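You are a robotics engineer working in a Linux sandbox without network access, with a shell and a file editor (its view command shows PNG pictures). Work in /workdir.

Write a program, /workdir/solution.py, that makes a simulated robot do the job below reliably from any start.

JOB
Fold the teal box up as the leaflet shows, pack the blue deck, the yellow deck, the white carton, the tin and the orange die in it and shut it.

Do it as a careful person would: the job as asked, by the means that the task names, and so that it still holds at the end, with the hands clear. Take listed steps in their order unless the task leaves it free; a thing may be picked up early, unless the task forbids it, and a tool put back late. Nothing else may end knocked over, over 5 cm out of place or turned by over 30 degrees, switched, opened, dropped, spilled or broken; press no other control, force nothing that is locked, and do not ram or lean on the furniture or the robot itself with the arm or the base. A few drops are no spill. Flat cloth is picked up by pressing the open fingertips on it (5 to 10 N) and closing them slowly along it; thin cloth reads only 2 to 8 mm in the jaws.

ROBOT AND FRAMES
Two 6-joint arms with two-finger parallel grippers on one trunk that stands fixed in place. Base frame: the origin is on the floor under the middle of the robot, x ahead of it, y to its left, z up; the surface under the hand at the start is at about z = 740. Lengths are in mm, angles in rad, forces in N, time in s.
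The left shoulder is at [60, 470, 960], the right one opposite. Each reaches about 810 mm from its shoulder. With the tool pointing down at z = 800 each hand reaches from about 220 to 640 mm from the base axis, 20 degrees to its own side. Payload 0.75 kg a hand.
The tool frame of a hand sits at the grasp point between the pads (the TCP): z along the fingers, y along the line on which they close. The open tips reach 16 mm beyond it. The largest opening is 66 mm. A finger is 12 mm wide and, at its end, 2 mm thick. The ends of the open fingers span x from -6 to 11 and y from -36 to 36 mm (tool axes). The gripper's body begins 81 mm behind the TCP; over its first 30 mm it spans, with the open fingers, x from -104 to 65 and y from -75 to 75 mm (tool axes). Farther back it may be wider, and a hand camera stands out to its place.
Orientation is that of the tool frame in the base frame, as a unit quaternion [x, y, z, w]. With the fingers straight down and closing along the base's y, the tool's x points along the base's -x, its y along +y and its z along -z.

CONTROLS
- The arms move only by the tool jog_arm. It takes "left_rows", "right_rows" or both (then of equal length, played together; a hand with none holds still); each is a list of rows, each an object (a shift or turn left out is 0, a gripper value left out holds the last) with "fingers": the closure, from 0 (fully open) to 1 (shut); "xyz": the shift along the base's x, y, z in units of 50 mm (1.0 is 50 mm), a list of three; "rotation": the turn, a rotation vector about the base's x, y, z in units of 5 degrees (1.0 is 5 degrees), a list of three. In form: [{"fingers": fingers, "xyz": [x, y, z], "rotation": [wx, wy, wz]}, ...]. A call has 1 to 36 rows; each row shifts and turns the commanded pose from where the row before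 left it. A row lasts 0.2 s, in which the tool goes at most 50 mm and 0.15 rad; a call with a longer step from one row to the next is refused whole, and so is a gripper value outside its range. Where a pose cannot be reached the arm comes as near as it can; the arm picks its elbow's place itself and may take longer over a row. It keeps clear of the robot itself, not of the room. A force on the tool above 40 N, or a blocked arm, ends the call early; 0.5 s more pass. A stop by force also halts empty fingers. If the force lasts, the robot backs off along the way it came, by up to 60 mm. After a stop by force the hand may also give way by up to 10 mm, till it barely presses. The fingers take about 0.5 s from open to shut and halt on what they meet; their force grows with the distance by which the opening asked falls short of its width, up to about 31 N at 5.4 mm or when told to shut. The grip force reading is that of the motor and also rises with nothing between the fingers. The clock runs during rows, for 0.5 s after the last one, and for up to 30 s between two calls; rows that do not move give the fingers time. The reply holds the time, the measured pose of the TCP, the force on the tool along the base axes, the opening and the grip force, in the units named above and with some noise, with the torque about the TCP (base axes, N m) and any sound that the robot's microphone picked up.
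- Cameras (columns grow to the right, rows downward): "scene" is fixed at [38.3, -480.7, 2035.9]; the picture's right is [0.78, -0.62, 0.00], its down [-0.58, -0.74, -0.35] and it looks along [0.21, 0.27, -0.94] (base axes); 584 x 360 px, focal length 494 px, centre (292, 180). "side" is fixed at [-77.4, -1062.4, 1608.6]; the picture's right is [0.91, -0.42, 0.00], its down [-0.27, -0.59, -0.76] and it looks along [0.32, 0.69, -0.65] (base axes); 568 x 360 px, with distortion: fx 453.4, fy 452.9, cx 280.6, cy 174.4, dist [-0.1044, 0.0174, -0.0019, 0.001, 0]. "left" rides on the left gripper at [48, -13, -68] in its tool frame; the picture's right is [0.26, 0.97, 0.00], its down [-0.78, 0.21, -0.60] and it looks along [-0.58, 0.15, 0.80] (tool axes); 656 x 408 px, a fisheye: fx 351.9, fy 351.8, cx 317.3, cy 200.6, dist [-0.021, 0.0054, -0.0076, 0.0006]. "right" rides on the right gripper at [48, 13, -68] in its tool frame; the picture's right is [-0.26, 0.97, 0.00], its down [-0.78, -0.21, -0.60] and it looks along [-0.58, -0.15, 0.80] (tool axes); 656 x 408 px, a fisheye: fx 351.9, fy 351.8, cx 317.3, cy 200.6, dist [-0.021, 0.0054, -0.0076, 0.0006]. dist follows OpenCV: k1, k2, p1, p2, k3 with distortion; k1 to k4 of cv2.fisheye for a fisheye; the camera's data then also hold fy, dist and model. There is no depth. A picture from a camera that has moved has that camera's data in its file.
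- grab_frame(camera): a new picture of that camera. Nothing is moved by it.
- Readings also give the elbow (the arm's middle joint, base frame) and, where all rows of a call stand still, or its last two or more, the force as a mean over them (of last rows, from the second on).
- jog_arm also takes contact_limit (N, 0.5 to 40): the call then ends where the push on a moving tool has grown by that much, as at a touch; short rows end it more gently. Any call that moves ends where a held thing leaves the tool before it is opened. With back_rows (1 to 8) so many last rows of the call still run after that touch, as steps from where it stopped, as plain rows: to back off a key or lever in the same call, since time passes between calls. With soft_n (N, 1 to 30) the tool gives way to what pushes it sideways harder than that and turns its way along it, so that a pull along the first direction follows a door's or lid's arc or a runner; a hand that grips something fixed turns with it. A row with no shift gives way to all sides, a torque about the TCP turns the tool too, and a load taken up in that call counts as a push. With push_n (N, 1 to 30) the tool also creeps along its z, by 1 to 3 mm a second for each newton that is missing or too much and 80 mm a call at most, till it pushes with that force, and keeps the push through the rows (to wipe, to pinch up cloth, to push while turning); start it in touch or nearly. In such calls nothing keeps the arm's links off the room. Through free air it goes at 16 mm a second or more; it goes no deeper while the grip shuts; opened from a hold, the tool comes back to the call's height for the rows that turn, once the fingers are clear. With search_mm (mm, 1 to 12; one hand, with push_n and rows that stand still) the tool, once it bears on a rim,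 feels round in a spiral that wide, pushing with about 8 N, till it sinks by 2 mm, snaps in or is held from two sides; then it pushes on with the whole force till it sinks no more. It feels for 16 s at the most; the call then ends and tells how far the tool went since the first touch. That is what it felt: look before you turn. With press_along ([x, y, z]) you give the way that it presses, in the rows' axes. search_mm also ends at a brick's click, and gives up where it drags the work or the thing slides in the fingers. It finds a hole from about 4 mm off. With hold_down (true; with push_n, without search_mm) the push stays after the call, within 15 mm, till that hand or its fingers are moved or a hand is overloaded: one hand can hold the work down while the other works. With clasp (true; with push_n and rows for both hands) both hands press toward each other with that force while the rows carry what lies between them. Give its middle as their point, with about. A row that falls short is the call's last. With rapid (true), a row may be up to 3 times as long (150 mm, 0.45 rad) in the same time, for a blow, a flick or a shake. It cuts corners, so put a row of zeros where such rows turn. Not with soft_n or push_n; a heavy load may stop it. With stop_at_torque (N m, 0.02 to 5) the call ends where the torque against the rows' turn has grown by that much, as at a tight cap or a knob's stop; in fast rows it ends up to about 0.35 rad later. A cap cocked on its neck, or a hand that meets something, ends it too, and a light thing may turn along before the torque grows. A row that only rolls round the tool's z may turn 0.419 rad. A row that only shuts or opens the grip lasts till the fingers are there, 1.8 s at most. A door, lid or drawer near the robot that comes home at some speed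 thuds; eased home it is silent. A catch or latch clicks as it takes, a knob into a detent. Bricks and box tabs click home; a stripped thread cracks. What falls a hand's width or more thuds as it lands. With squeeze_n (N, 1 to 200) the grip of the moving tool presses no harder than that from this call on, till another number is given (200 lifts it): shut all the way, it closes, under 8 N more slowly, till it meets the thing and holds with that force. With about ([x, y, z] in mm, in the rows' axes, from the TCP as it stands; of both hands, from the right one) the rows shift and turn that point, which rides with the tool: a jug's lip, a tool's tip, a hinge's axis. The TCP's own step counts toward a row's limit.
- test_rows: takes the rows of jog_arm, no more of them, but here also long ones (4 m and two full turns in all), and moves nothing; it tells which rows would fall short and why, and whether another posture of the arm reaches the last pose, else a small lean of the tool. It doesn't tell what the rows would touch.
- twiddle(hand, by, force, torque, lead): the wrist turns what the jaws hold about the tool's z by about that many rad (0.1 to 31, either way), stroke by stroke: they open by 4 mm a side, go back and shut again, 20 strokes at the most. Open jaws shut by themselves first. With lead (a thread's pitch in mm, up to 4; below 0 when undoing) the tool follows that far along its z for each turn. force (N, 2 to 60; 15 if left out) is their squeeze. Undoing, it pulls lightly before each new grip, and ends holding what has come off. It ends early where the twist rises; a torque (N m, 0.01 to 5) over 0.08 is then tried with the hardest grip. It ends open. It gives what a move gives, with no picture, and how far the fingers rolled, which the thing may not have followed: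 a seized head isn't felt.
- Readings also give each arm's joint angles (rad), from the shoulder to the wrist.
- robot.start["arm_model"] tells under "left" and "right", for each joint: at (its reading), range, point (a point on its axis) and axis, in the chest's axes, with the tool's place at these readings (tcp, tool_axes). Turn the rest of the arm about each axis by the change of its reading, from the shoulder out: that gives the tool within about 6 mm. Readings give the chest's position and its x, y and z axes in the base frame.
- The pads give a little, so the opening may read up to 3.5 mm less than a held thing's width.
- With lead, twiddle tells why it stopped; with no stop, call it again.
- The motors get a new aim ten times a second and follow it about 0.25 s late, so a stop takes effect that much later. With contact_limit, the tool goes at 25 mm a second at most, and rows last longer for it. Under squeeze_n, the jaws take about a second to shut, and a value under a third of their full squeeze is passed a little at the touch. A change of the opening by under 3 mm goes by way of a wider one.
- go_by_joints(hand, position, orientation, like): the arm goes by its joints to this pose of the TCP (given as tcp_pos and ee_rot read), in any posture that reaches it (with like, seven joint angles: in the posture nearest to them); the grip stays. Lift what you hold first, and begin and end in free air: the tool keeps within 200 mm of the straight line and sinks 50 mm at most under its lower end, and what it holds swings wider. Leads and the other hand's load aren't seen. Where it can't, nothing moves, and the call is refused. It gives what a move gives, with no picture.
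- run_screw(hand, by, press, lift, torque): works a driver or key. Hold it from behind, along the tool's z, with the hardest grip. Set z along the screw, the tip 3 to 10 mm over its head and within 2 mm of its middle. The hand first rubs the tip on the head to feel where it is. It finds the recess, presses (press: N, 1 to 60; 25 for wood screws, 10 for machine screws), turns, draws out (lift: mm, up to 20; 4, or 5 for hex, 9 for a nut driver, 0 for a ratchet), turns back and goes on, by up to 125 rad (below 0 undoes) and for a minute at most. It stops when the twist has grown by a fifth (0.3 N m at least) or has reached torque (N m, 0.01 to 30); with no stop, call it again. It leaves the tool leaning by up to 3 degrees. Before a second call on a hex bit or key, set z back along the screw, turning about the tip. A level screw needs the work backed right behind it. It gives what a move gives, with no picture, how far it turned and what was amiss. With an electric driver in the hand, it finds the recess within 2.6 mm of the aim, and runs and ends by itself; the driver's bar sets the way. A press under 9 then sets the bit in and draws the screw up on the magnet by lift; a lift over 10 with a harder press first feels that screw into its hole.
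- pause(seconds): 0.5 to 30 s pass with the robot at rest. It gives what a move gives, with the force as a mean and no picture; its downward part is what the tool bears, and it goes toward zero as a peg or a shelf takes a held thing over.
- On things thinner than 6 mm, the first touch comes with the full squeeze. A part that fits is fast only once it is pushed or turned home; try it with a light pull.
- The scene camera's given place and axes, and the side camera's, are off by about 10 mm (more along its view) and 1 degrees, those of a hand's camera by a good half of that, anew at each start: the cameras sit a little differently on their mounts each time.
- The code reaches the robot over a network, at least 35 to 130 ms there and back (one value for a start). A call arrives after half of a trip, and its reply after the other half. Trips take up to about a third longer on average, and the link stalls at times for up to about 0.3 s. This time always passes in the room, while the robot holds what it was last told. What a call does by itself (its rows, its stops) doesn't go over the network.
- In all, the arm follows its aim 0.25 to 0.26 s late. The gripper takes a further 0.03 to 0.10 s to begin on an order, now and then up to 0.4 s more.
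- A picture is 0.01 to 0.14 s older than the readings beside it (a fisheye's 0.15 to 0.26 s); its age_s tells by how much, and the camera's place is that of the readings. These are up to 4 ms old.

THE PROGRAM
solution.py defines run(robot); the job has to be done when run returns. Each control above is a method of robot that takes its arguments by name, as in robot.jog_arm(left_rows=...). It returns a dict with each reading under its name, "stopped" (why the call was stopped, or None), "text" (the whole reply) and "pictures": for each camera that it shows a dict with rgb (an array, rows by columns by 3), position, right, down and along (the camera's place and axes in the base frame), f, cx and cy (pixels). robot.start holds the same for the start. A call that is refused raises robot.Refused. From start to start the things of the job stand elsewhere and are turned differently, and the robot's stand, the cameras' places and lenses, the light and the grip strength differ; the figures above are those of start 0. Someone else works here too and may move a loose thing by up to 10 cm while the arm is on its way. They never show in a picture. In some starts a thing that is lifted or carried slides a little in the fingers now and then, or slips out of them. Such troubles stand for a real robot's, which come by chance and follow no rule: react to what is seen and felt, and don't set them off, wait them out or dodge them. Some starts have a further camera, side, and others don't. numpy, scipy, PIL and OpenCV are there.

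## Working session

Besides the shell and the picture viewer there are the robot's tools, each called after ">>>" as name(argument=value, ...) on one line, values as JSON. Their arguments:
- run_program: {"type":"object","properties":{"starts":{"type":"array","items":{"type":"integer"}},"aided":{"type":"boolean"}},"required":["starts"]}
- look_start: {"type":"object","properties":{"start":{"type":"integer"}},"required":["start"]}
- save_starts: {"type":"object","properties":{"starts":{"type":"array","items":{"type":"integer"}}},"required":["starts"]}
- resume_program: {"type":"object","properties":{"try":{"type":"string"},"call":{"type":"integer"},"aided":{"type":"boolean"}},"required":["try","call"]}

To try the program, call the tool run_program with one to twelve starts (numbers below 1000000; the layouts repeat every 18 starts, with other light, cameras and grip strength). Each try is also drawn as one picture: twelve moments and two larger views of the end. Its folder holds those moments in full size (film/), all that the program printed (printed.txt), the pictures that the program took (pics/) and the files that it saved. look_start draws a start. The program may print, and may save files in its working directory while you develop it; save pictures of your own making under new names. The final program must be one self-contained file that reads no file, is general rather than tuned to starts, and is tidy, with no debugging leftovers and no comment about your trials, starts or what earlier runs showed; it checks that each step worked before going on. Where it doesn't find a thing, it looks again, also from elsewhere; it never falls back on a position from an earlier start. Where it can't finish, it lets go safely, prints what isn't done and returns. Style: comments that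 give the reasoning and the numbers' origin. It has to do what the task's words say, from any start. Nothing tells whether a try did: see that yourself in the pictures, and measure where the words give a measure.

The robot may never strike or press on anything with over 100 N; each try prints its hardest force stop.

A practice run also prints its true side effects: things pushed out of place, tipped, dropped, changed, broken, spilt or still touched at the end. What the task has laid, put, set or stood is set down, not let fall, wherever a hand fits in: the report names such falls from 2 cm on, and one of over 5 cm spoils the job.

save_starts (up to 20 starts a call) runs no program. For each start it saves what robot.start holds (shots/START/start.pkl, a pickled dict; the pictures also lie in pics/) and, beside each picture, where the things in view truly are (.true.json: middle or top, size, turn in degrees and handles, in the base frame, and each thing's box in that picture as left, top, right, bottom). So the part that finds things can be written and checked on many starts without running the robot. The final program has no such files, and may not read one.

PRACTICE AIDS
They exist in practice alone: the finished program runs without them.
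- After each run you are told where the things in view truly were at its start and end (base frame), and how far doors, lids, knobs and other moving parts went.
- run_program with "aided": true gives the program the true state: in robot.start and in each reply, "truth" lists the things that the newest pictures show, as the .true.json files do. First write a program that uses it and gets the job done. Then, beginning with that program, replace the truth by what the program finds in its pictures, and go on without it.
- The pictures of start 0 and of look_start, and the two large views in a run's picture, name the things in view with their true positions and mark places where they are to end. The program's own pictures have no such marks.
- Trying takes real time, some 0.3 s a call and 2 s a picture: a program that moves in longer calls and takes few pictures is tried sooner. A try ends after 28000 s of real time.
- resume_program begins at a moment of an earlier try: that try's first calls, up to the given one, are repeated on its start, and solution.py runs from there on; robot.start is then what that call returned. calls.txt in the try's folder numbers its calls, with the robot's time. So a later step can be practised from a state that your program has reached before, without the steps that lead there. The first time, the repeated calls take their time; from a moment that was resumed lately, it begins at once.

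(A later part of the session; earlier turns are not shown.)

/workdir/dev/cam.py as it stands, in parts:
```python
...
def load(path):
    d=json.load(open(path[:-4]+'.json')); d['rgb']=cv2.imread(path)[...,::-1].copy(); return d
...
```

```bash
cd /workdir; cat src/e_cal.py; sed -n 1,260p src/f_fold.py
```

```text
def camera_error(arm, q, pos, R):
    """The shift from the hand camera's place at joint angles q to a place (pos, R)."""
    p1, R1, _ = arm.fk(q)
    return np.r_[log_rot(R.T @ arm.camera_axes @ R1.T), pos - p1 - R1 @ arm.camera_at]


def whiten(information, floor=(0.003, 0.5)):
    """Weights for a camera's shift; the floor stands for what the picture's fit can't know."""
    spread = np.linalg.inv(information) * 0.25 + np.diag(np.repeat(floor, 3) ** 2)
    return np.linalg.inv(np.linalg.cholesky(spread))


def calibrate_joints(arm, sightings):
    def residuals(x):
        return np.concatenate([W @ camera_error(arm, q + x, pos, R) for q, pos, R, W in sightings] + [x / 0.05])
    arm.offset = least_squares(residuals, arm.offset, loss="soft_l1", x_scale=0.01).x
    arm.local = np.zeros(6)


def sight_blank(rig, hand, box, reaches=(12, 8, 5, 3), floor=(0.006, 2.0)):
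    view = rig.look(hand)
    shift, information, good, seen = fit_camera_to_blank(view, box, reaches)
    view.move(shift)
    return (view.q, view.pos, view.R, whiten(information, floor)), good, seen


def correct(rig, hand, box):
    arm = rig.arms[hand]
    (q, pos, R, W), good, seen = sight_blank(rig, hand, box, floor=(0.002, 0.2))
    before = arm.p
    arm.local = least_squares(lambda x: np.r_[W @ camera_error(arm, q + arm.offset + x, pos, R), x / 0.01],
                              arm.local, x_scale=0.01).x
    return good, seen, arm.p - before


# ---------------------------------------------------------------- folding

class Section:
    """An upright plane across a crease: u runs outward from it, z up from the table."""

    def __init__(self, box, x, y, outward, camera, lean=0.0):
        self.origin, self.out, self.lean = box.at(x, y), box.R @ unit([*outward, 0]), lean
        self.side = np.sign(np.cross(self.out, -EZ) @ box.R @ [*camera, 0])

    def at(self, u, z):
        return self.origin + u * self.out + z * EZ

    def local(self, p):
        return vec((p - self.origin) @ self.out, p[2] - TABLE)

    def pose(self, u, z, tilt, opening, finger=0, ask=None, push=0, step=5.0, inward=0):
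        """The outer fingertip (finger = 1), the inner one (-1) or their middle (0) at (u, z).
        A positive tilt leans the hand inward, which raises the outer finger."""
        across = cosd(tilt) * self.out + sind(tilt) * EZ
        R = tool(sind(tilt) * self.out - cosd(tilt) * EZ, self.side * across)
        p = self.at(u, z) - finger * across * opening / 2 - R[:, 2] * TIP_HALF * abs(sind(self.lean))
        return Pose(p, R @ turn(EY, -self.lean),
                    opening if ask is None else ask, -push * EZ - inward * self.out, step)

    def holding(self, angle, r, opening=0.0, lift=0.0, step=5.0):
        """The fingers along a panel that stands at this angle, their tips r from the crease."""
        return self.pose(r * cosd(angle), CARD / 2 + r * sind(angle) + lift, angle - 90, opening, step=step)

    def tip(self, arm, finger):
        return self.local(arm.p + finger * self.side * arm.R[:, 1] * arm.opening / 2)

    def tilt(self, arm):
        return np.degrees(np.arcsin(self.side * arm.R[2, 1]))


class Slipped(Exception):
    """A stroke was cut short."""


class Lever:
    """One hand folding a panel: the inner fingertip pins the blank a little inside the crease,
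    and the outer finger works on the panel. All forces stay between the two fingers."""

    def __init__(self, rig, hand, cut, width):
        self.rig, self.hand, self.arm, self.cut, self.width = rig, hand, rig.arms[hand], cut, width
        self.pin = self.behind = self.last = None
        self.level = -2.0

    def pose(self, tilt, span, squeeze=0.0, push=15, step=1.5):
        # Tilted, the finger stands on the far corner of its 2 mm end.
        return self.cut.pose(self.pin - 2 * (1 - cosd(tilt)), CARD + 2 * sind(max(tilt, 0)), tilt, span, -1,
                             ask=span - squeeze, push=push, step=step)

    def move(self, poses, rest=0, **options):
        if self.rig.move(self.hand, poses, begin=self.last, rest=rest, **options):
            raise Slipped
        self.last = poses[-1]

    def span(self, tilt, angle):
        return self.behind * cosd(tilt) + self.width * cosd(angle - tilt)

    def seat(self, margin):
        cut, arm = self.cut, self.arm
        edge, wide = self.width + margin, min(self.width + 26, OPEN)
        self.rig.travel(self.hand, [cut.pose(edge + 1, z, -4.5, wide, 1, step=s) for z, s in ((60, 30), (6, 12))], within=1.5)
        self.move([cut.pose(edge + 1, 0, -4.5, wide, 1, push=20, step=2)], squeeze_n=4.5)
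        for tilt in np.arange(-3.4, 0.5, 0.6):
            both = cut.pose(edge, 0, tilt, wide, 1, push=20, step=0.5)
            self.move([cut.pose(edge, 0, -4.5, arm.opening, 1, push=20), cut.pose(edge, 0, -4.5, wide, 1, push=20, step=2),
                       both, both, cut.pose(edge, 0, tilt, wide - 8, 1, ask=wide - 11, push=20, step=0.8)], rest=2)
            dbg('.')
            if arm.opening > wide - 8.5 and arm.grip > 3 or 'MOCK' in globals():
                self.pin, self.level = edge - arm.opening - 4, tilt + 0.3
                self.move([self.pose(tilt, arm.opening, 7, push=20), self.pose(tilt + 2.5, arm.opening, 7, push=20, step=0.3)], squeeze_n=8)
                self.behind = arm.opening - self.width
                dbg('b%.0f'%self.behind)
                if arm.grip > 2:
                    return
                break
        raise Slipped

    def meet(self, rest):
        """Takes a raised edge: the outer finger shoves the blank along by a little, which
        makes the distance from the edge to the pin exact."""
        cut = self.cut
        reach = self.width * cosd(rest) + CARD / 2 * sind(rest)
        self.behind = min(25.0, OPEN - 2 - reach)
        wide, z = reach + self.behind, np.interp(rest, (6, 15), (1.5, 3))
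        self.pin = -self.behind - 1
        self.rig.travel(self.hand, [cut.pose(reach + 7, h, -3, wide, 1, step=s) for h, s in ((75, 30), (z + 2, 12))], within=2)
        self.move([cut.pose(reach - 1, z, -3, wide, 1, step=2), self.pose(-1, wide),
                   self.pose(-1, wide, 7, push=21)], rest=2, squeeze_n=5)
        dbg('meet%.0f'%(self.arm.opening - wide))
        self.behind += self.arm.opening - wide

    def rock(self, rest, tilts, squeeze):
        """Rocks the hand over with the panel's edge squeezed: the edge sticks to the finger.
        Returns the panel's angle, or None where the edge got away."""
        depth = self.width * sind(rest - self.level) - self.behind * sind(self.level)
        poses = []
        for t in tilts:
            angle = t + np.degrees(np.arcsin(min((self.behind * sind(t) + depth) / self.width, 0.85)))
            self.pin -= 1.5 if t == 2 else 0.3
            poses.append(self.pose(t, self.span(t, angle), 7, push=21 + t / 8, step=2))
        self.move(poses, squeeze_n=squeeze)
        dbg('r%.0f:%.0f/%.0f'%(angle,self.arm.opening - self.span(t, angle),self.arm.grip))
        return angle if self.arm.grip > 1.5 else None

    def bite(self, tilt, rest):
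        """Lets the panel spring back, and takes its edge again, farther up the finger."""
        level = self.level + rest / 8
        self.move([self.pose(tilt, self.arm.opening, 3, push=9, step=3), self.pose(tilt, OPEN, push=9, step=2),
                   self.pose(level, OPEN, step=4), self.pose(level, OPEN),
                   self.pose(level, self.span(level, rest), 7, push=21)], rest=2, squeeze_n=5)
        self.behind += self.arm.opening - self.span(level, rest)

    def release(self, tilt):
        self.move([self.pose(tilt, s) for s in np.linspace(self.arm.opening, 60, 5)[1:]] + [self.pose(5, OPEN, step=5)])

    def prise(self, rest, margin):
        """Gives a panel that lies (nearly) flat a lasting bend, in small strokes."""
        tilt = None
        if rest < 4:
            self.seat(margin)
            rest = 0.0
        else:
            self.meet(rest)
        for _ in range(4):
            if tilt:
                self.bite(tilt, rest)
            tilt = 16 if rest < 4 else 24
            angle = self.rock(rest, (2, *range(8, tilt + 1, 4)), 7)
            rest = max(rest, 0.56 * (angle - 12)) if angle else max(rest, 4)
            if rest > 24:
                break
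        self.release(tilt)

    def turn_over(self, rest):
        """Takes a panel that stands at 20 degrees or more past the upright."""
        self.meet(rest)
        self.rock(rest, (2, 8, 12, 16), 7)
        # Tilted, the push on the pin closes the fingers by itself, so the motor has to ease off.
        self.rock(rest, range(18, 39, 4), 3.5)
        spans = np.linspace(self.arm.opening, 0.75 * self.behind * cosd(38), 10)[1:]
        self.move([self.pose(38, s, 1, push=22) for s in spans], rest=2, squeeze_n=8)
        self.release(38)


def let_go(rig, hand, up=50.0, opening=OPEN):
    arm = rig.arms[hand]
    p, R = arm.p, arm.R
    rig.move(hand, [Pose(p + 2 * EZ, R, step=4), Pose(p + 4 * EZ, R, opening, step=0.7), Pose(p + up * EZ, R, step=15)])


def first(arm, ways):
    """The first of these (choice, poses) that the arm can follow."""
    for choice, poses in ways:
        if arm.reaches(poses):
            return choice
    raise Failed(f"the {arm.name} hand can't reach its work")


class Grip:
    """A hand's pinch on a standing wall, by which it carries the box or holds it down."""

    def __init__(self, rig, hand, x, y, camera, lean, wall=90.0):
        self.rig, self.hand, self.x, self.y, self.camera, self.lean = rig, hand, x, y, camera, lean
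        self.wall = wall

    def cut(self, box):
        if abs(self.x) == SIDE_X:
            return Section(box, self.x, self.y, (self.x, 0), (0, self.camera), self.lean)
        return Section(box, self.x, self.y, (0, self.y), (self.camera, 0), self.lean)

    def pose(self, box, up=0.0, opening=0.0, push=0.0, step=8.0):
        return self.cut(box).pose(13 * cosd(self.wall), 14 + up, self.wall - 90, opening, push=push, step=step)

    def take(self, box):
        self.rig.travel(self.hand, [self.pose(box, 60, 46, step=30), self.pose(box, 0, 46, step=12)], within=2.5)
        self.rig.move(self.hand, [self.pose(box)], rest=3, squeeze_n=200)

    def carry(self, box, x, y, yaw, up=0.0):
        to = Box(x, y, yaw)
        to.angle = dict(box.angle)
        way = [Box(*((1 - s) * vec(box.x, box.y, box.yaw) + s * vec(x, y, yaw))) for s in (0, 0.33, 0.67, 1)]
        self.rig.move(self.hand, [self.pose(b, 4) for b in way] + [self.pose(to, up)])
        return to


class Job:
    def __init__(self, rig, box):
        self.rig, self.box, self.left, self.right = rig, box, rig.arms["left"], rig.arms["right"]

    def lever_cut(self, s, leans=(0, 12, 20)):
        def ways():
            for lean in leans:
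                for y in (-10, -30, 15, -45, 40):
                    for camera in (-1, 1):
                        cut = Section(self.box, s * SIDE_X, y, (s, 0), (0, camera), -camera * lean)
                        yield cut, [cut.pose(54, 70, -4, OPEN, 1), cut.pose(54, -8, -4, OPEN, 1), cut.pose(-34, 0, 38, 30, -1)]
        return first(self.right, ways())

    def side_wall(self, s, goal):
        rig, name, margin = self.rig, f"side{s}", 4
        for _ in range(8):
            rest = self.box.angle[name]
            if rest > 50:
                break
            lever = Lever(rig, "right", self.lever_cut(s), WALL)
            try:
                if rest < 19:
                    lever.prise(rest, margin)
                    margin = min(margin + 2, 8)
                else:
                    lever.turn_over(rest)
            except Slipped:
                dbg('slipped')
            let_go(rig, "right", 70)
            self.see("right", {name: rest + 30})
        else:
            raise Failed("a side wall would not come up")

        def arc(grip, box, angles, opening=0.0):
            return [grip.cut(box).holding(a, 17, opening, 1) for a in angles]
        box, start = self.box, max(rest, 75)
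        grips = [Grip(rig, "right", s * SIDE_X, y, camera, -camera * lean) for lean in (0, 15, 25) for y in (-10, -35) for camera in (-1, 1)]
        grip = first(self.right, ((g, [g.cut(box).holding(start, 75)] + arc(g, box, (start, 90)) + arc(g, Box(*goal), (90, 143))) for g in grips))
        cut = grip.cut(box)
        rig.travel("right", [cut.holding(start, 70, 50, step=30), cut.holding(start, 17, 50, 1, 12)], within=2.5)
        rig.move("right", arc(grip, box, [start]), rest=3, squeeze_n=200)
        box = self.box = grip.carry(box, *goal)
        rig.move("right", arc(grip, box, (100, 115, 130, 143)), rest=22)
        rig.move("right", arc(grip, box, (125, 105, 88)))
        box.angle[name] = 85.0
        let_go(rig, "right", 70, 46)
        self.survey()

    def side_walls(self):
        y = min(self.board_edge - 215, -175)
        try:
            self.lever_cut(1, [0])
            order = ((1, 402), (-1, 382))
        except Failed:
            order = ((-1, 378), (1, 382))
        for s, x in order:
            self.side_wall(s, (x, y, 0))

    def ear(self, s, end, most=140, r=32, low=17):
        rig, box, name = self.rig, self.box, f"{'front' if end > 0 else 'back'} ear{s}"
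        latched = box.angle["inner"] > 80

        def pose(side, angle, up=low, opening=0.0, step=5.0):
            wall = 89 if latched else np.interp(angle, (30, 90), (89, 82))
            return box.bent({name: angle, f"side{s}": wall}).holding(
                name, s * (SIDE_X + up), end * (EAR_Y + r), (-s, 0), side, opening, step)
        now = box.angle[name]
        angles = np.linspace(now, most, 7)
        side = first(self.right, ((k, [pose(k, a) for a in angles]) for k in (1, -1)))
```

```bash
cd /workdir; sed -n 260,505p src/f_fold.py
```

```text
        side = first(self.right, ((k, [pose(k, a) for a in angles]) for k in (1, -1)))
        rig.travel("right", [pose(side, now, 70, 40), pose(side, now, low, 40, 12)], within=2)
        rig.move("right", [pose(side, now)], rest=3, squeeze_n=200)
        rig.move("right", [pose(side, a, step=5 if a < 115 else 0.8) for a in angles], rest=15)
        self.note("right")
        free = 0.58 * most
        rig.move("right", [pose(side, 110), pose(side, free), *[pose(side, free, opening=30)] * 2, pose(side, free, 70, 30, 15)])
        self.see("right", {name: free})

    def ears(self):
        for s, end in ((1, 1), (1, -1), (-1, -1), (-1, 1)):
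            self.ear(s, end)

    def front(self):
        rig, left = self.rig, self.left
        grip = Grip(rig, "right", -SIDE_X, -30, 1, -30)
        grip.take(self.box)
        box = self.box = grip.carry(self.box, 395, min(self.board_edge - 215, -165), 0, 32)
        self.see("right")
        box = self.box
        cut = Section(box, -55, END_Y, (0, 1), (-1, 0))

        def outer(u, z, tilt=-40, opening=OPEN, step=5):
            return cut.pose(u, z, tilt, opening, 1, step=step)
        rig.travel("left", [outer(100, 80, step=30), outer(100, 18, step=12)], within=2.5)
        rig.move("left", [outer(88, 8), outer(70, 7)])
        grip.wall = 78
        rig.move("right", [grip.pose(box, push=15, step=3)])
        rig.move("left", [outer(70 * cosd(a), 70 * sind(a)) for a in (10, 25, 40, 55, 70)])
        self.note("left")
        before, box = box, Box(388, min(self.board_edge - 122, -100), 0).bent(box.angle)
        cut = Section(box, -55, END_Y, (0, 1), (-1, 0), 10)
        rig.move("right", [grip.pose(before, push=4)])
        rig.play({"left": left.plan([outer(8, 72, opening=40, step=6)]), "right": self.right.plan([grip.pose(box, push=4, step=6)])})
        grip.wall = 89
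        rig.move("right", [grip.pose(box, push=20)])
        self.box = box
        self.see("left")
        cut = Section(self.box, -55, END_Y, (0, 1), (-1, 0), 10)
        rig.move("left", [outer(-3.5 - 30 * sind(a), 47 + 30 * cosd(a), -40 + a / 9, 32, 3) for a in (0, 20, 40, 60, 80, 90)], rest=8)
        self.note("left")
        rig.move("left", [outer(-20, 75, -32, 32), outer(35, 105, -30, 20, 15)])
        self.see("left")
        self.grip = grip

    def roll_over(self):
        rig, left, grip = self.rig, self.left, self.grip
        cut = Section(self.box, -52, END_Y, (0, 1), (-1, 0), 10)

        def inner(u, z, tilt, opening, push=(0, 0), step=4):
            pose = cut.pose(u, z, tilt, opening, -1, step=step)
            pose.push = push[0] * cut.out + push[1] * EZ
            return pose
        rig.go("left", [inner(70, 95, -25, 0, step=20), inner(65, 52, -25, 0, step=10)])
        self.note("left")
        rig.move("left", [inner(73 * cosd(a), 73 * sind(a), t, o) for a, t, o in ((50, -25, 0), (62, -30, 0), (75, -38, 28), (90, -44, 56))])
        self.note("left")
        rig.move("left", [inner(-24, 69, -46, 60, (-2, 0))])
        self.note("left")

        rig.move("left", [inner(-35, 55, -42, 56, (0, -5))], squeeze_n=25)
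        self.note("left")
        rig.move("left", [inner(u, z, tilt, (2.5 - u) / cosd(tilt), (0, -push), 3) for u, z, tilt, push in ((-37, 38, -24, 8), (-32, 25, -10, 7), (-27, 14, -2, 7), (-26, 3, 0, 10))], rest=2)
        self.note("left")
        rig.move("left", [inner(-26, 3, 0, 28, (0, -3)), inner(-17, 3, 0, 18, (0, -2), 2)], squeeze_n=200)
        self.note("left")
        rig.move("left", [inner(-8, 3, 0, 9, (0, -2), 1.5)], rest=2)
        self.note("left")
        rig.move("left", [inner(-5, 3, 0, 3, (0, 0), 1.5)], rest=2)
        self.note("left")
        rig.move("left", [cut.pose(-3.5, 5, 0, 30)] * 2 + [cut.pose(-3.5, 90, -15, 40, step=15)])
        self.see("left", {"front": 90, "top": 90, "inner": 90})
        self.pin(22)
        rig.move("right", [grip.pose(self.box)])
        let_go(rig, "right", 80, 46)
        self.see("right")

    def pin(self, force, along=(0.25, -0.4, -1)):
        """The left fingertips press on the top of the front wall."""
        ways = [[Pose(self.box.at(-30, 78, z), self.box.R @ tool(along, (k, 0, 0)), 0, (0, 0, -push), step)
                 for z, push, step in ((75, 0, 30), (50, 0, 8), (45, force, 1.5))] for k in (1, -1)]
        way = first(self.left, ((w, w) for w in ways))
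        self.rig.travel("left", way[:2], within=2)
        self.rig.move("left", way[2:], rest=3)
        self.note("left")

    def back_ears(self):
        for s in (-1, 1):
            for _ in range(3):
                if self.box.angle[f"back ear{s}"] > 85:
                    break
                self.ear(s, -1, 160, 38, 20)
        let_go(self.rig, "left", 40, 0)

    def raise_lid(self):
        rig, box = self.rig, self.box
        rig.travel("right", [Pose(box.at(-20, -260, 150), box.R @ tool((0, 0.5, -1), (0, 1, 0)), OPEN)])
        grip = self.grip = first(self.left, ((g, [g.pose(box, 60), g.pose(box)]) for g in (
            Grip(rig, "left", -45, 78, -1, lean) for lean in (10, 18, 25))))
        grip.take(box)
        box = self.box = grip.carry(box, 405, min(self.board_edge - 115, -100), 0, 32)
        self.see("left")
        cut = Section(self.box, -35, -END_Y, (0, -1), (-1, 0))

        def outer(u, z, tilt=-48, step=8):
            return cut.pose(u, z, tilt, OPEN, 1, step=step)
        rig.travel("right", [outer(243, 80, step=30), outer(243, 18, step=12)], within=2.5)
        self.note("right")
        rig.move("right", [outer(230, 7, step=5), outer(208, 7, step=5)])
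        rig.move("left", [grip.pose(box, push=20, step=3)])
        self.note("right")
        rig.move("right", [outer(208 * cosd(a), 208 * sind(a), np.interp(a, (20, 90), (-48, -25))) for a in (10, 20, 30, 40)])
        self.note("right")
        rig.move("right", [outer(170 * cosd(a), 170 * sind(a), -35) for a in (55, 70, 85, 100, 105)], rest=15)
        self.note("right")
        rig.move("right", [outer(170 * cosd(a), 170 * sind(a), -35) for a in (90, 70, 50)] + [outer(150, 140, -35), outer(190, 230, -35, 20)])
        self.see("right", {"back": 36, "lid": 15})

    def wing(self, s):
        rig, box, name = self.rig, self.box, f"wing{s}"
        back, lid = box.angle["back"], box.angle["lid"]
        way = [(0, back, lid), (35, (back + 70) / 2, lid), (70, 72, 12), (95, 87, 5), (130, 66, 8), (100, 55, 10), (68, 47, 11)]

        def pose(side, slant, angles, out=0.0, opening=0.0, step=5.0):
            along = vec(-s * sind(slant), cosd(slant))
            return box.bent(dict(zip((name, "back", "lid"), angles))).holding(
                name, *(vec(s * (WING_X + 22), LID_Y - 113) - out * along), along, side, opening, step)
        k = first(self.right, (((side, slant), [pose(side, slant, way[0], 50)] + [pose(side, slant, w) for w in way])
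                               for slant in (20, 14, 8, 0, -8) for side in (1, -1)))
        dbg(k)
        rig.travel("right", [pose(*k, way[0], 50, 56, 30), pose(*k, way[0], 0, 56, 12)], 230, within=2)
        self.note("right")
        rig.move("right", [pose(*k, way[0])], rest=3, squeeze_n=200)
        rig.move("right", [pose(*k, w) for w in way[1:4]], rest=10)
        rig.move("right", [pose(*k, way[4], step=3)], rest=15)
        self.note("right")
        rig.move("right", [pose(*k, w) for w in way[5:]] + [pose(*k, way[-1], 0, 30)] * 2 + [pose(*k, way[-1], 60, 30, 15)])
        self.see("right", {name: 68, "back": 47, "lid": 11})

    def crease_wing(self, s):
        rig, name = self.rig, f"wing{s}"
        R, t = self.box.frames()["lid"]
        rest = self.box.angle[name]

        def pose(side, tilt, span, ask=None, back=0.0, gap=0.0, step=3.0):
            across, outward = R @ vec(s * sind(tilt), 0, cosd(tilt)), R @ vec(s * cosd(tilt), 0, -sind(tilt))
            along = cosd(11) * R[:, 1] - sind(11) * outward
            corner = R @ vec(s * (WING_X - 33), LID_Y - 105 - back, -CARD / 2) + t
            return Pose(corner + TIP_HALF * outward + (span / 2 - gap) * across, tool(along, side * across),
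                        span if ask is None else ask, step=step)

        def span(tilt):
            # The wing's edge stays on the same spot of the pad, 8 mm from its inboard side.
            ahead = 33 * sind(tilt)
            return ahead + np.sqrt(36 ** 2 - (33 * cosd(tilt) - 8) ** 2) + CARD / 2
        edge = vec(33 + 36 * cosd(rest), 36 * sind(rest))
        start = np.degrees(np.arctan2(*edge) - np.arcsin(8 / np.linalg.norm(edge)))
        tilts = np.linspace(start, 0, 6)
        gap = (OPEN - span(start)) / 2
        side = first(self.right, ((k, [pose(k, start, OPEN, back=100)] + [pose(k, a, 40) for a in tilts]) for k in (1, -1)))
        rig.travel("right", [pose(side, start, OPEN, None, b, gap, step) for b, step in ((100, 30), (0, 12))], 230, within=2)
        self.note("right")
        rig.move("right", [pose(side, start, span(start), 14)], rest=3, squeeze_n=200)
        rig.move("right", [pose(side, a, span(a), 14) for a in tilts[1:]] + [pose(side, 0, 15, 14)], rest=10)
        self.note("right")
        rig.move("right", [pose(side, 0, 56, gap=5), pose(side, 0, 56, None, 100, 5, 15)])
        self.see("right", {name: 92})

    def wings(self):
        for s in (1, -1):
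            self.wing(s)
            self.crease_wing(s)

    def flap(self):
        rig, box = self.rig, self.box

        def pose(low, angle, back=0.0, opening=0.0):
            bent = box.bent({"back": box.angle["back"] - low, "flap": angle})
            return bent.holding("flap", 0, FLAP_Y - 12 - back, (0, 1), side, opening, 6)
        low = box.angle["back"] + box.angle["lid"] - 30
        way = [(0, 0), (low / 2, 30), (low, 70), (low, 105)]
        for side in (1, -1):
            if self.right.reaches([pose(*w) for w in way]):
                break
        rig.travel("right", [pose(0, 0, 60, 50), pose(0, 0, 0, 50)], 240, within=2)
        rig.move("right", [pose(0, 0)], rest=3, squeeze_n=200)
        rig.move("right", [pose(*w) for w in way], rest=10)
        self.note("right")
        rig.move("right", [pose(low, 65), pose(0, 58), *[pose(0, 58, 0, 30)] * 2, pose(0, 58, 60, 30)])
        self.see("right", {"flap": 58})

    def set_down(self):
        rig = self.rig
        rig.travel("right", [Pose(self.box.at(-30, -270, 240), self.box.R @ tool((0, 0.6, -1), (0, 1, 0)), OPEN)], 240)
        self.box = self.grip.carry(self.box, 355, min(self.board_edge - 112, -100), 0)
        let_go(rig, "left", 70, 40)
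        self.see("left")

    def shut(self):
        rig, box, left, right = self.rig, self.box, self.left, self.right
        self.pin(22, (0.2, -0.8, -1))
        back = Section(box, -30, -END_Y, (0, -1), (-1, 0))
        front = Section(box, -30, END_Y, (0, 1), (-1, 0), 8)

        def behind(u, z, opening=0.0, tilt=-48, step=8, inward=0):
            return back.pose(u, z, tilt, opening, -1, step=step, inward=inward)
        rig.travel("right", [behind(215, 170, step=30), behind(205, 70, step=20)], 230)
        rig.move("right", [behind(150 * cosd(a), 150 * sind(a)) for a in (25, 40, 55, 70, 88)])
        self.note("right")
        self.note("left")
        rig.move("right", [behind(-15, 105, 30, step=5), behind(-30, 88, 50, -45, 4)])
        self.note("left")
        rig.move("right", [behind(-40, 72, 60, -45, 3)])
        self.note("left")

        def on_flap(gape, angle, gap=0.0, inward=0, push=0, step=4, r=25):
            """The shut fingertips on the flap's outer face, with the lid open by gape."""
            edge = vec(-2 * END_Y, WALL + CARD / 2) + 153 * vec(cosd(gape), sind(gape))
            down = vec(cosd(gape - angle), sind(gape - angle))
            u, z = edge + r * down + (gap + CARD / 2 + 1) * vec(-down[1], down[0])
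            return front.pose(u, z, -42, 0, push=push, inward=inward, step=step)
        p, R = left.p, left.R
        rig.move("left", [Pose(p + 5 * EZ, R, step=4), front.pose(45, 90, -42, 0, step=15)])
        self.see("left", {"back": 90, "lid": 53})
        gape, rest = 180 - self.box.angle["back"] - self.box.angle["lid"], self.box.angle["flap"]
        rig.go("left", [front.pose(40, 150, -42, 0, step=20), on_flap(gape, rest, 25, step=15), on_flap(gape, rest, 8, step=10)], within=2)
        self.note("left")

        def both(poses, inward, down=0):
            rig.play({"left": left.plan(poses), "right": right.plan([behind(-40, 72, 60, -45, inward=inward)])})
            self.note("left")
        both([on_flap(gape, rest, -1, 2, 2)], 2)
        both([on_flap(gape - 2, rest + 15, 0, 7, 5, 2)], 7)
        both([on_flap(28, 88, 0, 8, 4, 3)], 8)
        both([on_flap(18, 106, 0, 9, 3, 3)], 9)
        both([on_flap(13, 106, 0, 9, 3, 2)], 9)
        both([on_flap(9.5, 100, 0, 8, 4, 2)], 8)
        rig.move("right", [back.pose(-48, 50, -28, 56, -1, push=14, inward=4, step=3)], rest=2)
        self.note("left")
        rig.move("left", [front.pose(5, 55, -42, 0), front.pose(0, 85, -35, 0, step=10), front.pose(-25, 80, -30, 0, step=10), front.pose(-25, 46, -30, 0, push=15, step=3)], rest=10)
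        self.note("left")
        rig.move("right", [behind(-30, 110, 60, -45), behind(60, 170, 60, -35, 20)])
        self.note("right")
        rig.move("left", [front.pose(-25, 60, -30, 0), front.pose(20, 130, -30, 50, step=15)], rest=10)
        self.see("left")
        self.see("right")
```

```bash
cd /workdir; cat dev/devtools.py dev/mock.py dev/mockall.sh dev/show.py dev/ang.py dev/calls.py dev/reach.py; cat exp/e16.py exp/e18.py
```

```text
import pickle, os
np.set_printoptions(suppress=True, linewidth=200, precision=1)
TN={'front wall':'front','wall top':'top','inner wall':'inner','back wall':'back','lid':'lid','lid flap':'flap','left side':'side1','right side':'side-1','left front ear':'front ear1','right front ear':'front ear-1','left back ear':'back ear1','right back ear':'back ear-1','left lid wing':'wing1','right lid wing':'wing-1'}
class Spy:
    """counts calls, keeps the truth"""
    def __init__(s,robot,n=0):
        s._r=robot; s.n=n; s.start=robot.start; s.truth={}; s.Refused=robot.Refused; s.log=[]; s.views=[]; s.fresh=set(); s.take(robot.start)
    def take(s,r):
        if 'truth' in r and r.get('pictures'):
            s.fresh=set()
            for t in r['truth']: s.truth[t['name']]=t; s.fresh.add(t['name'])
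    def __getattr__(s,name):
        def f(**k):
            s.n+=1; r=getattr(s._r,name)(**k); s.take(r); s.last=r
            extra=[l for l in r['text'].split('\n') if not l.startswith(('left_','right_','chest','time','taken','stops so','left joints','right joints','truth'))]
            extra=[l[:150] for l in extra if l and not l.startswith(('stopped','stops so'))]
            if extra or r['stopped'] and 'held thing' not in r['stopped']: print('  !!',s.n,(r['stopped'] or '')[:90],extra)
            s.log.append((s.n,name,k,{a:b for a,b in r.items() if a!='pictures'}))
            return r
        return f
def angles(spy):
    return {TN[n[9:]]:round(t["now"]) for n,t in spy.truth.items() if n[9:] in TN and n in spy.fresh and abs(t["now"])>=1.5}
def true_box(spy):
    t=spy.truth['teal box']; b=Box(t['centre'][0],t['centre'][1],wrap(t['yaw']-180))
    for n,u in spy.truth.items():
        if n[9:] in TN: b.angle[TN[n[9:]]]=u['now']
    return b
def status(rig,box,h,msg=''):
    a=rig.arms[h]; t=rig.robot.truth.get('teal box',{})
    Rb=box.R.T@a.R
    I=lambda v:','.join('%d'%round(x) for x in v)
    print(f'{rig.robot.n} {msg} {h[0]} p',','.join('%.1f'%x for x in box.local(a.p)),'z',I(Rb[:,2]*100),'op',a.opening,'g',a.grip,'F',I(a.force@box.R),*(('|',I(t.get('centre')),t.get('yaw'),t.get('tilt'),str(angles(rig.robot)).replace("'",'').replace(': ','=')) if rig.robot.log and rig.robot.log[-1][1]=='grab_frame' else ()))
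def save(rig,name,**state):
    r=rig.robot; rig.robot=None
    pickle.dump((r.n,r.truth,{k:(v.__dict__ if False else v) for k,v in dict(state,rig=rig).items()}),open(f'ck_{name}.pkl','wb')); rig.robot=r
    print('==',name,r.n)
def restore(robot,path):
    n,truth,state=pickle.load(open('/workdir/runs/'+path,'rb'))
    spy=Spy(robot,n); spy.truth={**truth,**spy.truth}; state['rig'].robot=spy
    return state
import sys,types
_m=types.ModuleType('sol'); sys.modules['sol']=_m
for _n,_c in list(globals().items()):
    if isinstance(_c,type) and _c.__module__==__name__: _c.__module__='sol'; setattr(_m,_n,_c)
def true_box(spy):
    t=spy.truth['teal box']; b=Box(t['centre'][0],t['centre'][1],wrap(t['yaw']-180))
    for n,u in spy.truth.items():
        if n[9:] in TN: b.angle[TN[n[9:]]]=u['now']
    ys=[]
    for n,s in (('teal box front wall',1),('teal box back wall',-1)):
        if n in spy.fresh: ys.append(np.degrees(np.arctan2(*(s*np.array(spy.truth[n]['axis'])[1::-1]))))
    if ys: b.yaw=b.yaw+np.clip(wrap(np.mean(ys)-b.yaw,180),-.5,.5)
    return b
def peek(rig,h='right',msg='',cam=None):
    rig.look(cam or h); rig.box=rig.box if 'MOCK' in globals() else update_box(rig); status(rig,rig.box,h,msg); return rig.box
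def setup(robot):
    rig=Rig(Spy(robot)); box=rig.box=true_box(rig.robot)
    for h in HANDS:
        v=View(h,robot.start['pictures'][h]); rig.place_view(v,rig.arms[h]); calibrate_mount(rig.arms[h],v)
    R=box.R; park(rig,'right')
    for h,views in (('left',(((0,170,170),(-.0,-.45,-1),(1,0,0)),((-60,130,150),(.4,-.5,-1),(0,1,0)),((30,150,200),(.4,-.7,-1),(.5,1,0)))),
                    ('right',(((0,-60,150),(-.5,0,-1),(0,1,0)),((-40,0,130),(0,-.4,-1),(-1,.3,0)),((60,-20,130),(.1,-.3,-1),(-1,0,0)),((0,-120,150),(0,.1,-1),(-1,0,0))))):
        S=[]; a=rig.arms[h]
        for (x,y,z),zz,yy in views:
            try: rig.travel(h,[Pose(box.at(x,y,z),R@tool(zz,yy))])
            except Failed as e: print(e); continue
            s,good,seen=sight_blank(rig,h,box,(40,30,20,12,8,5,3)); S.append(s); calibrate_joints(a,S)
        if h=='left': rig.go(h,[Pose((330,300,1000),tool((0,0,-1),(0,1,0)))])
    return rig,box

def update_box(rig):
    b=true_box(rig.robot)
    if 'teal box' not in rig.robot.fresh: b.x,b.y,b.yaw=rig.box.x,rig.box.y,rig.box.yaw; print('   (box not in view)')
    for n,m in TN.items():
        if 'teal box '+n not in rig.robot.fresh: b.angle[m]=rig.box.angle[m]
    spy=rig.robot
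    C={n:c for n,c in (('lid',(0,-201.1,0)),('lid flap',(0,-294.6,0)),('left lid wing',(110,-198.6,0)),('right lid wing',(-110,-198.6,0))) if 'teal box '+n in spy.fresh}
    if C and 'teal box back wall' not in spy.fresh and spy.truth.get('teal box',{}).get('tilt',0)<2:
        known='teal box lid' in spy.fresh
        def res(x):
            F=b.bent({'back':x[0],'lid':x[1]}).frames()
            return np.r_[np.concatenate([F[TN[n]][0]@c+F[TN[n]][1]-spy.truth['teal box '+n]['centre'] for n,c in C.items()]),(x[1]-b.angle['lid'])*(10 if known else .1)]
        b.angle['back'],b.angle['lid']=least_squares(res,[b.angle['back'],b.angle['lid']]).x
        if b.angle['back']>3: print('(B%.0f L%.0f)'%(b.angle['back'],b.angle['lid']),end='')
    return b


def dbg(*a): print(*a,end=' ')
def park(rig,h):
    s=1 if h=='left' else -1
    rig.travel(h,[Pose((330,s*330,900),tool((0,0,-1),(0,1,0)))])
SH={'front':'F','top':'T','inner':'I','back':'B','lid':'L','flap':'P','side1':'s+','side-1':'s-','front ear1':'fe+','front ear-1':'fe-','back ear1':'be+','back ear-1':'be-','wing1':'w+','wing-1':'w-'}
def _note(job,h,cam=None):
    rig=job.rig; v=rig.look(cam or h); a=rig.arms[h]; spy=rig.robot
    if 'MOCK' in globals(): print(); return
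    spy.views.append((spy.n,cam or h,v.pos,v.R,a.q.copy(),a.opening,(job.box.x,job.box.y,job.box.yaw,dict(job.box.angle)),{n:spy.truth[n] for n in spy.fresh}))
    t=spy.truth['teal box']; I=lambda v:','.join('%d'%round(x) for x in v)
    A={k:v for k,v in angles(spy).items() if abs(v-job.said.get(k,0))>=3}; job.said.update(A)
    print(f'[{spy.n}{h[0]}',I(job.box.local(a.p)),'o%.0f'%a.opening,'F'+I(a.force@job.box.R),'|',*((I(t['centre'][:2]),'%d'%wrap(t['yaw']-180),*(['t%d'%t['tilt']] if t['tilt']>1 else [])) if 'teal box' in spy.fresh else ()),*['%s=%d'%(SH[k],v) for k,v in A.items()],end=']\n')
def _see(job,h,expect={}):
    job.box.angle.update(expect); _note(job,h)
    if 'MOCK' not in globals(): job.rig.box=job.box; job.box=update_box(job.rig)
def _survey(job):
    b=job.box; job.rig.travel('right',[Pose(b.at(0,-40,150),b.R@tool((0,0,-1),(-1,0,0)),OPEN)]); job.see('right')
Job.see,Job.note,Job.survey=_see,_note,_survey
def begin(robot):
    rig,box=setup(robot); job=Job(rig,box); job.said={}
    if 'red parts board' not in rig.robot.truth:
        job.board_edge=min(rig.robot.truth[n]['centre'][1] for n in ('yellow deck','white carton','tin') if n in rig.robot.truth)-52; return job
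    t=rig.robot.truth['red parts board']; Rb=turn(EZ,t['yaw'])
    job.board_edge=min((Rb@vec(a*t['size'][0]/2,b*t['size'][1]/2,0))[1] for a in(1,-1) for b in(1,-1))+t['centre'][1]
    return job
def steps(job,*names):
    try:
        for n in names:
            getattr(job,n)(); save(job.rig,n,job=job)
    except Failed as e:
        if 'MOCK' in globals(): raise
        print('FAILED',e)
    finally:
        r=job.rig.robot; pickle.dump((r.log,r.views),open('log.pkl','wb'))

def resume(robot,path):
    job=restore(robot,path)['job']; job.said={}
    for a in job.rig.arms.values():
        a.read(robot.start)
        if hasattr(a,'bias'): a.order=a.order-a.bias; del a.bias
    return job
# dry run: perfect arms, stale pictures.  mock.py START
import sys,os,pickle,runpy,numpy as np,io,contextlib
from scipy.spatial.transform import Rotation as Rot
os.makedirs('/tmp/mock',exist_ok=True); os.chdir('/tmp/mock')
G=runpy.run_path('/workdir/solution.py'); G=G['run'].__globals__
st=pickle.load(open(f'/workdir/shots/{sys.argv[1]}/start.pkl','rb'))
import json
th={}
for c in ['scene','side','left','right']:
    for t in json.load(open(f'/workdir/shots/{sys.argv[1]}/pics/000_{c}.true.json'))['things']: th[t['name']]=t
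st['truth']=list(th.values())
class Rb:
    start=st
    class Refused(Exception): pass
    def __getattr__(s,n):
        def f(**k):
            for h in('left','right'):
                rows=k.get(h+'_rows',[]); assert len(rows)<=36
                for r in rows: assert np.linalg.norm(r['xyz'])<1 and np.linalg.norm(r['rotation'])*5<8.59,r
            return dict(stopped=None,text='',pictures={k['camera']:st['pictures'][k['camera']]} if 'camera' in k else {})
        return f
play=G['Rig'].play
def play2(self,plans,**o):
    r=play(self,plans,**o)
    for h in plans:
        a=self.arms[h]; a.q=a.order+a.droop(a.q)-a.slack-a.give(a.q,a.push); a.opening=a.opening_asked; a.grip=10
    return r
G['Rig'].play=play2
G['MOCK']=True
if 'correct' in G: G['correct']=lambda *a,**k:None
if 'calibrate_joints' in G: G['calibrate_joints']=lambda *a,**k:None
G['sight_blank']=lambda *a,**k:(0,0,0)
G['calibrate_mount']=lambda *a,**k:None
b=io.StringIO()
try:
    with contextlib.redirect_stdout(b): G['run'](Rb())
    print('mock ok')
finally:
    if len(sys.argv)>2: print(b.getvalue())
#!/bin/bash
for s in ${@:-$(seq 0 17)}; do echo $s; done | xargs -P2 -I{} sh -c 'echo {} $(python3 /workdir/dev/mock.py {} 2>&1 | grep -E "mock ok|Error|Failed|, in " | tail -4 | sed "s/.*line //; s/sol.//" | tr "\n" " " | cut -c1-220)' | sort -n
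import sys,glob,cv2,numpy as np,os
# show.py run [n1 n2 ...|-k for last k] 
run=sorted(glob.glob('/workdir/runs/'+sys.argv[1]+'*'))[-1] if sys.argv[1]!='L' else sorted(glob.glob('/workdir/runs/*'))[-1]
fs=sorted(glob.glob(run+'/pics/*.png'),key=lambda f:int(os.path.basename(f).split('_')[0])); fs=[f for f in fs if '/000_' not in f]
a=sys.argv[2:]; cols=3
if a and a[0].startswith('c'): cols=int(a[0][1:]); a=a[1:]
if not a: print([os.path.basename(f)[:-4] for f in fs]); sys.exit()
if a[0].startswith('-'): fs=fs[int(a[0]):]
else: fs=[fs[int(i)] for i in a]
ims=[]
for f in fs:
    im=cv2.imread(f)
    if 'left' in f or 'right' in f: im=cv2.rotate(im,cv2.ROTATE_180)
    im=(255*(im/255.)**0.75).astype(np.uint8)
    im=cv2.resize(im,(656,408),interpolation=cv2.INTER_CUBIC); cv2.putText(im,os.path.basename(f)[:-4],(4,18),0,.6,(0,255,255),2); ims.append(im)
cols=min(cols,len(ims))
while len(ims)%cols: ims.append(ims[0]*0)
g=np.vstack([np.hstack(ims[i:i+cols]) for i in range(0,len(ims),cols)])
if g.shape[1]>1600: g=cv2.resize(g,None,fx=1600/g.shape[1],fy=1600/g.shape[1],interpolation=cv2.INTER_AREA)
cv2.imwrite('/tmp/a.png',g)
import pickle,sys,glob,numpy as np
run=sorted(glob.glob('/workdir/runs/'+sys.argv[1]+'*'))[-1]
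log,views=pickle.load(open(run+'/log.pkl','rb'))
SH={'front wall':'F','wall top':'T','inner wall':'I','back wall':'B','lid':'L','lid flap':'P','left side':'s+','right side':'s-','left front ear':'fe+','right front ear':'fe-','left back ear':'be+','right back ear':'be-','left lid wing':'w+','right lid wing':'w-'}
want=sys.argv[3:]
for n,cam,pos,R,q,op,box,T in views:
    if n<int(sys.argv[2]): continue
    print(n,*['%s=%.1f(z%.0f)'%(k,T['teal box '+m]['now'],T['teal box '+m]['centre'][2]-740) for m,k in SH.items() if 'teal box '+m in T and k in want])
import pickle,sys,glob,numpy as np
np.set_printoptions(suppress=True,precision=2,linewidth=200)
run=sorted(glob.glob('/workdir/runs/'+sys.argv[1]+'*'))[-1]
log,views=pickle.load(open(run+'/log.pkl','rb')); h=sys.argv[4] if len(sys.argv)>4 else 'right'
for n,name,k,r in log:
    if int(sys.argv[2])<=n<=int(sys.argv[3]) and name=='jog_arm':
        rows=k.get(h+'_rows',[])
        print(n,r['time'],len(rows),np.sum([w['xyz'] for w in rows],0)*50 if rows else '',np.array(r[h+'_joint angles'])[[0,1,3,4,5,6]],r[h+'_tcp_pos'],r[h+'_opening'],r[h+'_wrist_force'],(r['stopped'] or '')[:160])
import sys,pickle,runpy,numpy as np
G=runpy.run_path('/workdir/solution.py'); globals().update(G['run'].__globals__)
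st=pickle.load(open('/workdir/shots/0/start.pkl','rb'))
L,Rr=Arm('left',st),Arm('right',st)
def rmap(f,xs,ys):
    print('     '+' '.join('%5d'%y for y in ys))
    for x in xs: print('%4d '%x+' '.join('%5s'%f(x,y) for y in ys))

def run(robot):
    steps(begin(robot),'side_walls','ears','front')

def run(robot):
    if 'MOCK' in globals(): return steps(begin(robot),'side_walls','ears','front','roll_over','back_ears','raise_lid','wings','flap','set_down','shut')
    job=resume(robot,'059_start2/ck_set_down.pkl')
    for a in job.rig.arms.values(): a.settle(1.0)
    b=job.box; job.rig.go('right',[Pose(b.at(0,-150,260),b.R@tool((0,0,-1),(0,1,0)))]); job.see('right'); print(job.box.angle)
    if min(job.box.angle[n] for n in ('wing1','wing-1'))<80 or job.box.angle['flap']<45: return
    steps(job,'shut')
```

```bash
cd /workdir; python3 - <<'E'
import json
for s in range(18):
    th={}
    for c in ['scene','side','left','right']:
        try:
            for t in json.load(open(f'shots/{s}/pics/000_{c}.true.json'))['things']: th[t['name']]=t
        except Exception as e: pass
    print(s,' '.join('%s(%d,%d,%d)'%(n[:6],*t['centre'][:2],t.get('yaw',0) or 0) for n,t in th.items() if not n.startswith('teal')))
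print({n:t for n,t in th.items() if not n.startswith('teal')})
E
python3 - <<'E'
import cv2,numpy as np
ims=[cv2.resize(cv2.imread(f'/workdir/shots/{s}/pics/000_{c}.png'),(656,408)) for s,c in ((0,'left'),(3,'left'),(7,'left'),(0,'scene'),(3,'scene'),(7,'scene'))]
g=np.vstack([np.hstack(ims[:3]),np.hstack(ims[3:])]); cv2.imwrite('/tmp/a.png',g)
E
```

```text
0 blue d(529,149,-88) yellow(528,53,-95) white (428,54,-86) tin(429,150,-91) orange(338,103,-77) red pa(433,102,-91)
1 blue d(422,70,-176) yellow(326,68,177) white (324,168,-174) tin(420,170,-179) orange(370,259,-165) red pa(372,164,-179)
2 blue d(484,151,-87) yellow(483,55,-94) white (383,56,-85) tin(384,152,-90) orange(293,104,-76) red pa(388,104,-90)
3 blue d(347,252,4) yellow(443,254,-3) white (444,154,6) tin(348,152,1) orange(397,63,15) red pa(396,158,1)
4 blue d(593,306,-87) yellow(593,210,-94) white (493,210,-85) tin(493,306,-90) orange(403,258,-76) red pa(498,258,-90)
5 blue d(468,-48,-175) yellow(372,-52,178) white (368,48,-173) tin(464,52,-178) orange(412,140,-164) red pa(416,45,-178)
6 blue d(464,252,-83) yellow(470,157,-90) white (370,150,-81) tin(364,246,-86) orange(277,192,-72)
7 blue d(506,202,-86) yellow(507,106,-93) white (407,104,-84) tin(406,200,-89) orange(316,151,-75) red pa(411,153,-89)
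8 blue d(535,201,-88) yellow(534,105,-95) white (434,106,-86) tin(435,202,-91) orange(344,155,-77)
9 blue d(493,206,-87) yellow(493,110,-94) white (393,110,-85) tin(393,206,-90) orange(303,158,-76) red pa(398,158,-90) red t-(640,374,0) white (648,378,90)
10 blue d(593,206,-87) yellow(593,110,-94) white (493,110,-85) tin(493,206,-90) orange(403,158,-76) red pa(498,158,-90)
11 blue d(486,197,-88) yellow(484,101,-95) white (384,103,-86) tin(386,199,-91) orange(295,152,-77) red pa(390,151,-91)
12 blue d(479,253,-84) yellow(485,157,-91) white (385,151,-82) tin(379,247,-87) orange(292,194,-73) red pa(387,199,-87)
13 blue d(495,199,-87) yellow(495,103,-94) white (395,103,-85) tin(395,199,-90) orange(305,151,-76) red pa(400,151,-90)
14 blue d(501,298,-88) yellow(498,202,-95) white (398,204,-86) tin(401,300,-91) orange(310,255,-77)
15 blue d(301,286,4) yellow(397,288,-3) white (399,188,6) tin(303,186,1) orange(353,97,15) red pa(351,192,1)
16 blue d(593,156,-87) yellow(593,60,-94) white (493,60,-85) tin(493,156,-90) orange(403,108,-76)
17 blue d(493,206,-87) yellow(493,110,-94) white (393,110,-85) tin(393,206,-90) orange(303,158,-76)
{'blue deck': {'name': 'blue deck', 'centre': [493.0, 206.0, 758.0], 'size': [53.0, 73.0, 19.0], 'yaw': -87.0, 'tilt': 0, 'foot_top_z': [749.0, 768.0], 'box': [572, 105, 617, 153]}, 'yellow deck': {'name': 'yellow deck', 'centre': [493.0, 110.0, 758.0], 'size': [53.0, 73.0, 19.0], 'yaw': -94.0, 'tilt': 0, 'foot_top_z': [749.0, 768.0], 'box': [518, 114, 564, 138]}, 'white carton': {'name': 'white carton', 'centre': [393.0, 110.0, 762.0], 'size': [42.0, 56.0, 26.0], 'yaw': -85.0, 'tilt': 0, 'foot_top_z': [749.0, 775.0], 'box': [516, 35, 574, 108]}, 'tin': {'name': 'tin', 'centre': [393.0, 206.0, 761.0], 'size': [47.0, 47.0, 24.0], 'yaw': -90.0, 'tilt':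 0, 'foot_top_z': [749.0, 773.0], 'box': [579, 43, 627, 97]}, 'orange die': {'name': 'orange die', 'centre': [303.0, 158.0, 761.0], 'size': [25.0, 25.0, 25.0], 'yaw': -76.0, 'tilt': 0, 'foot_top_z': [749.0, 774.0], 'box': [554, -30, 598, 16]}}
```

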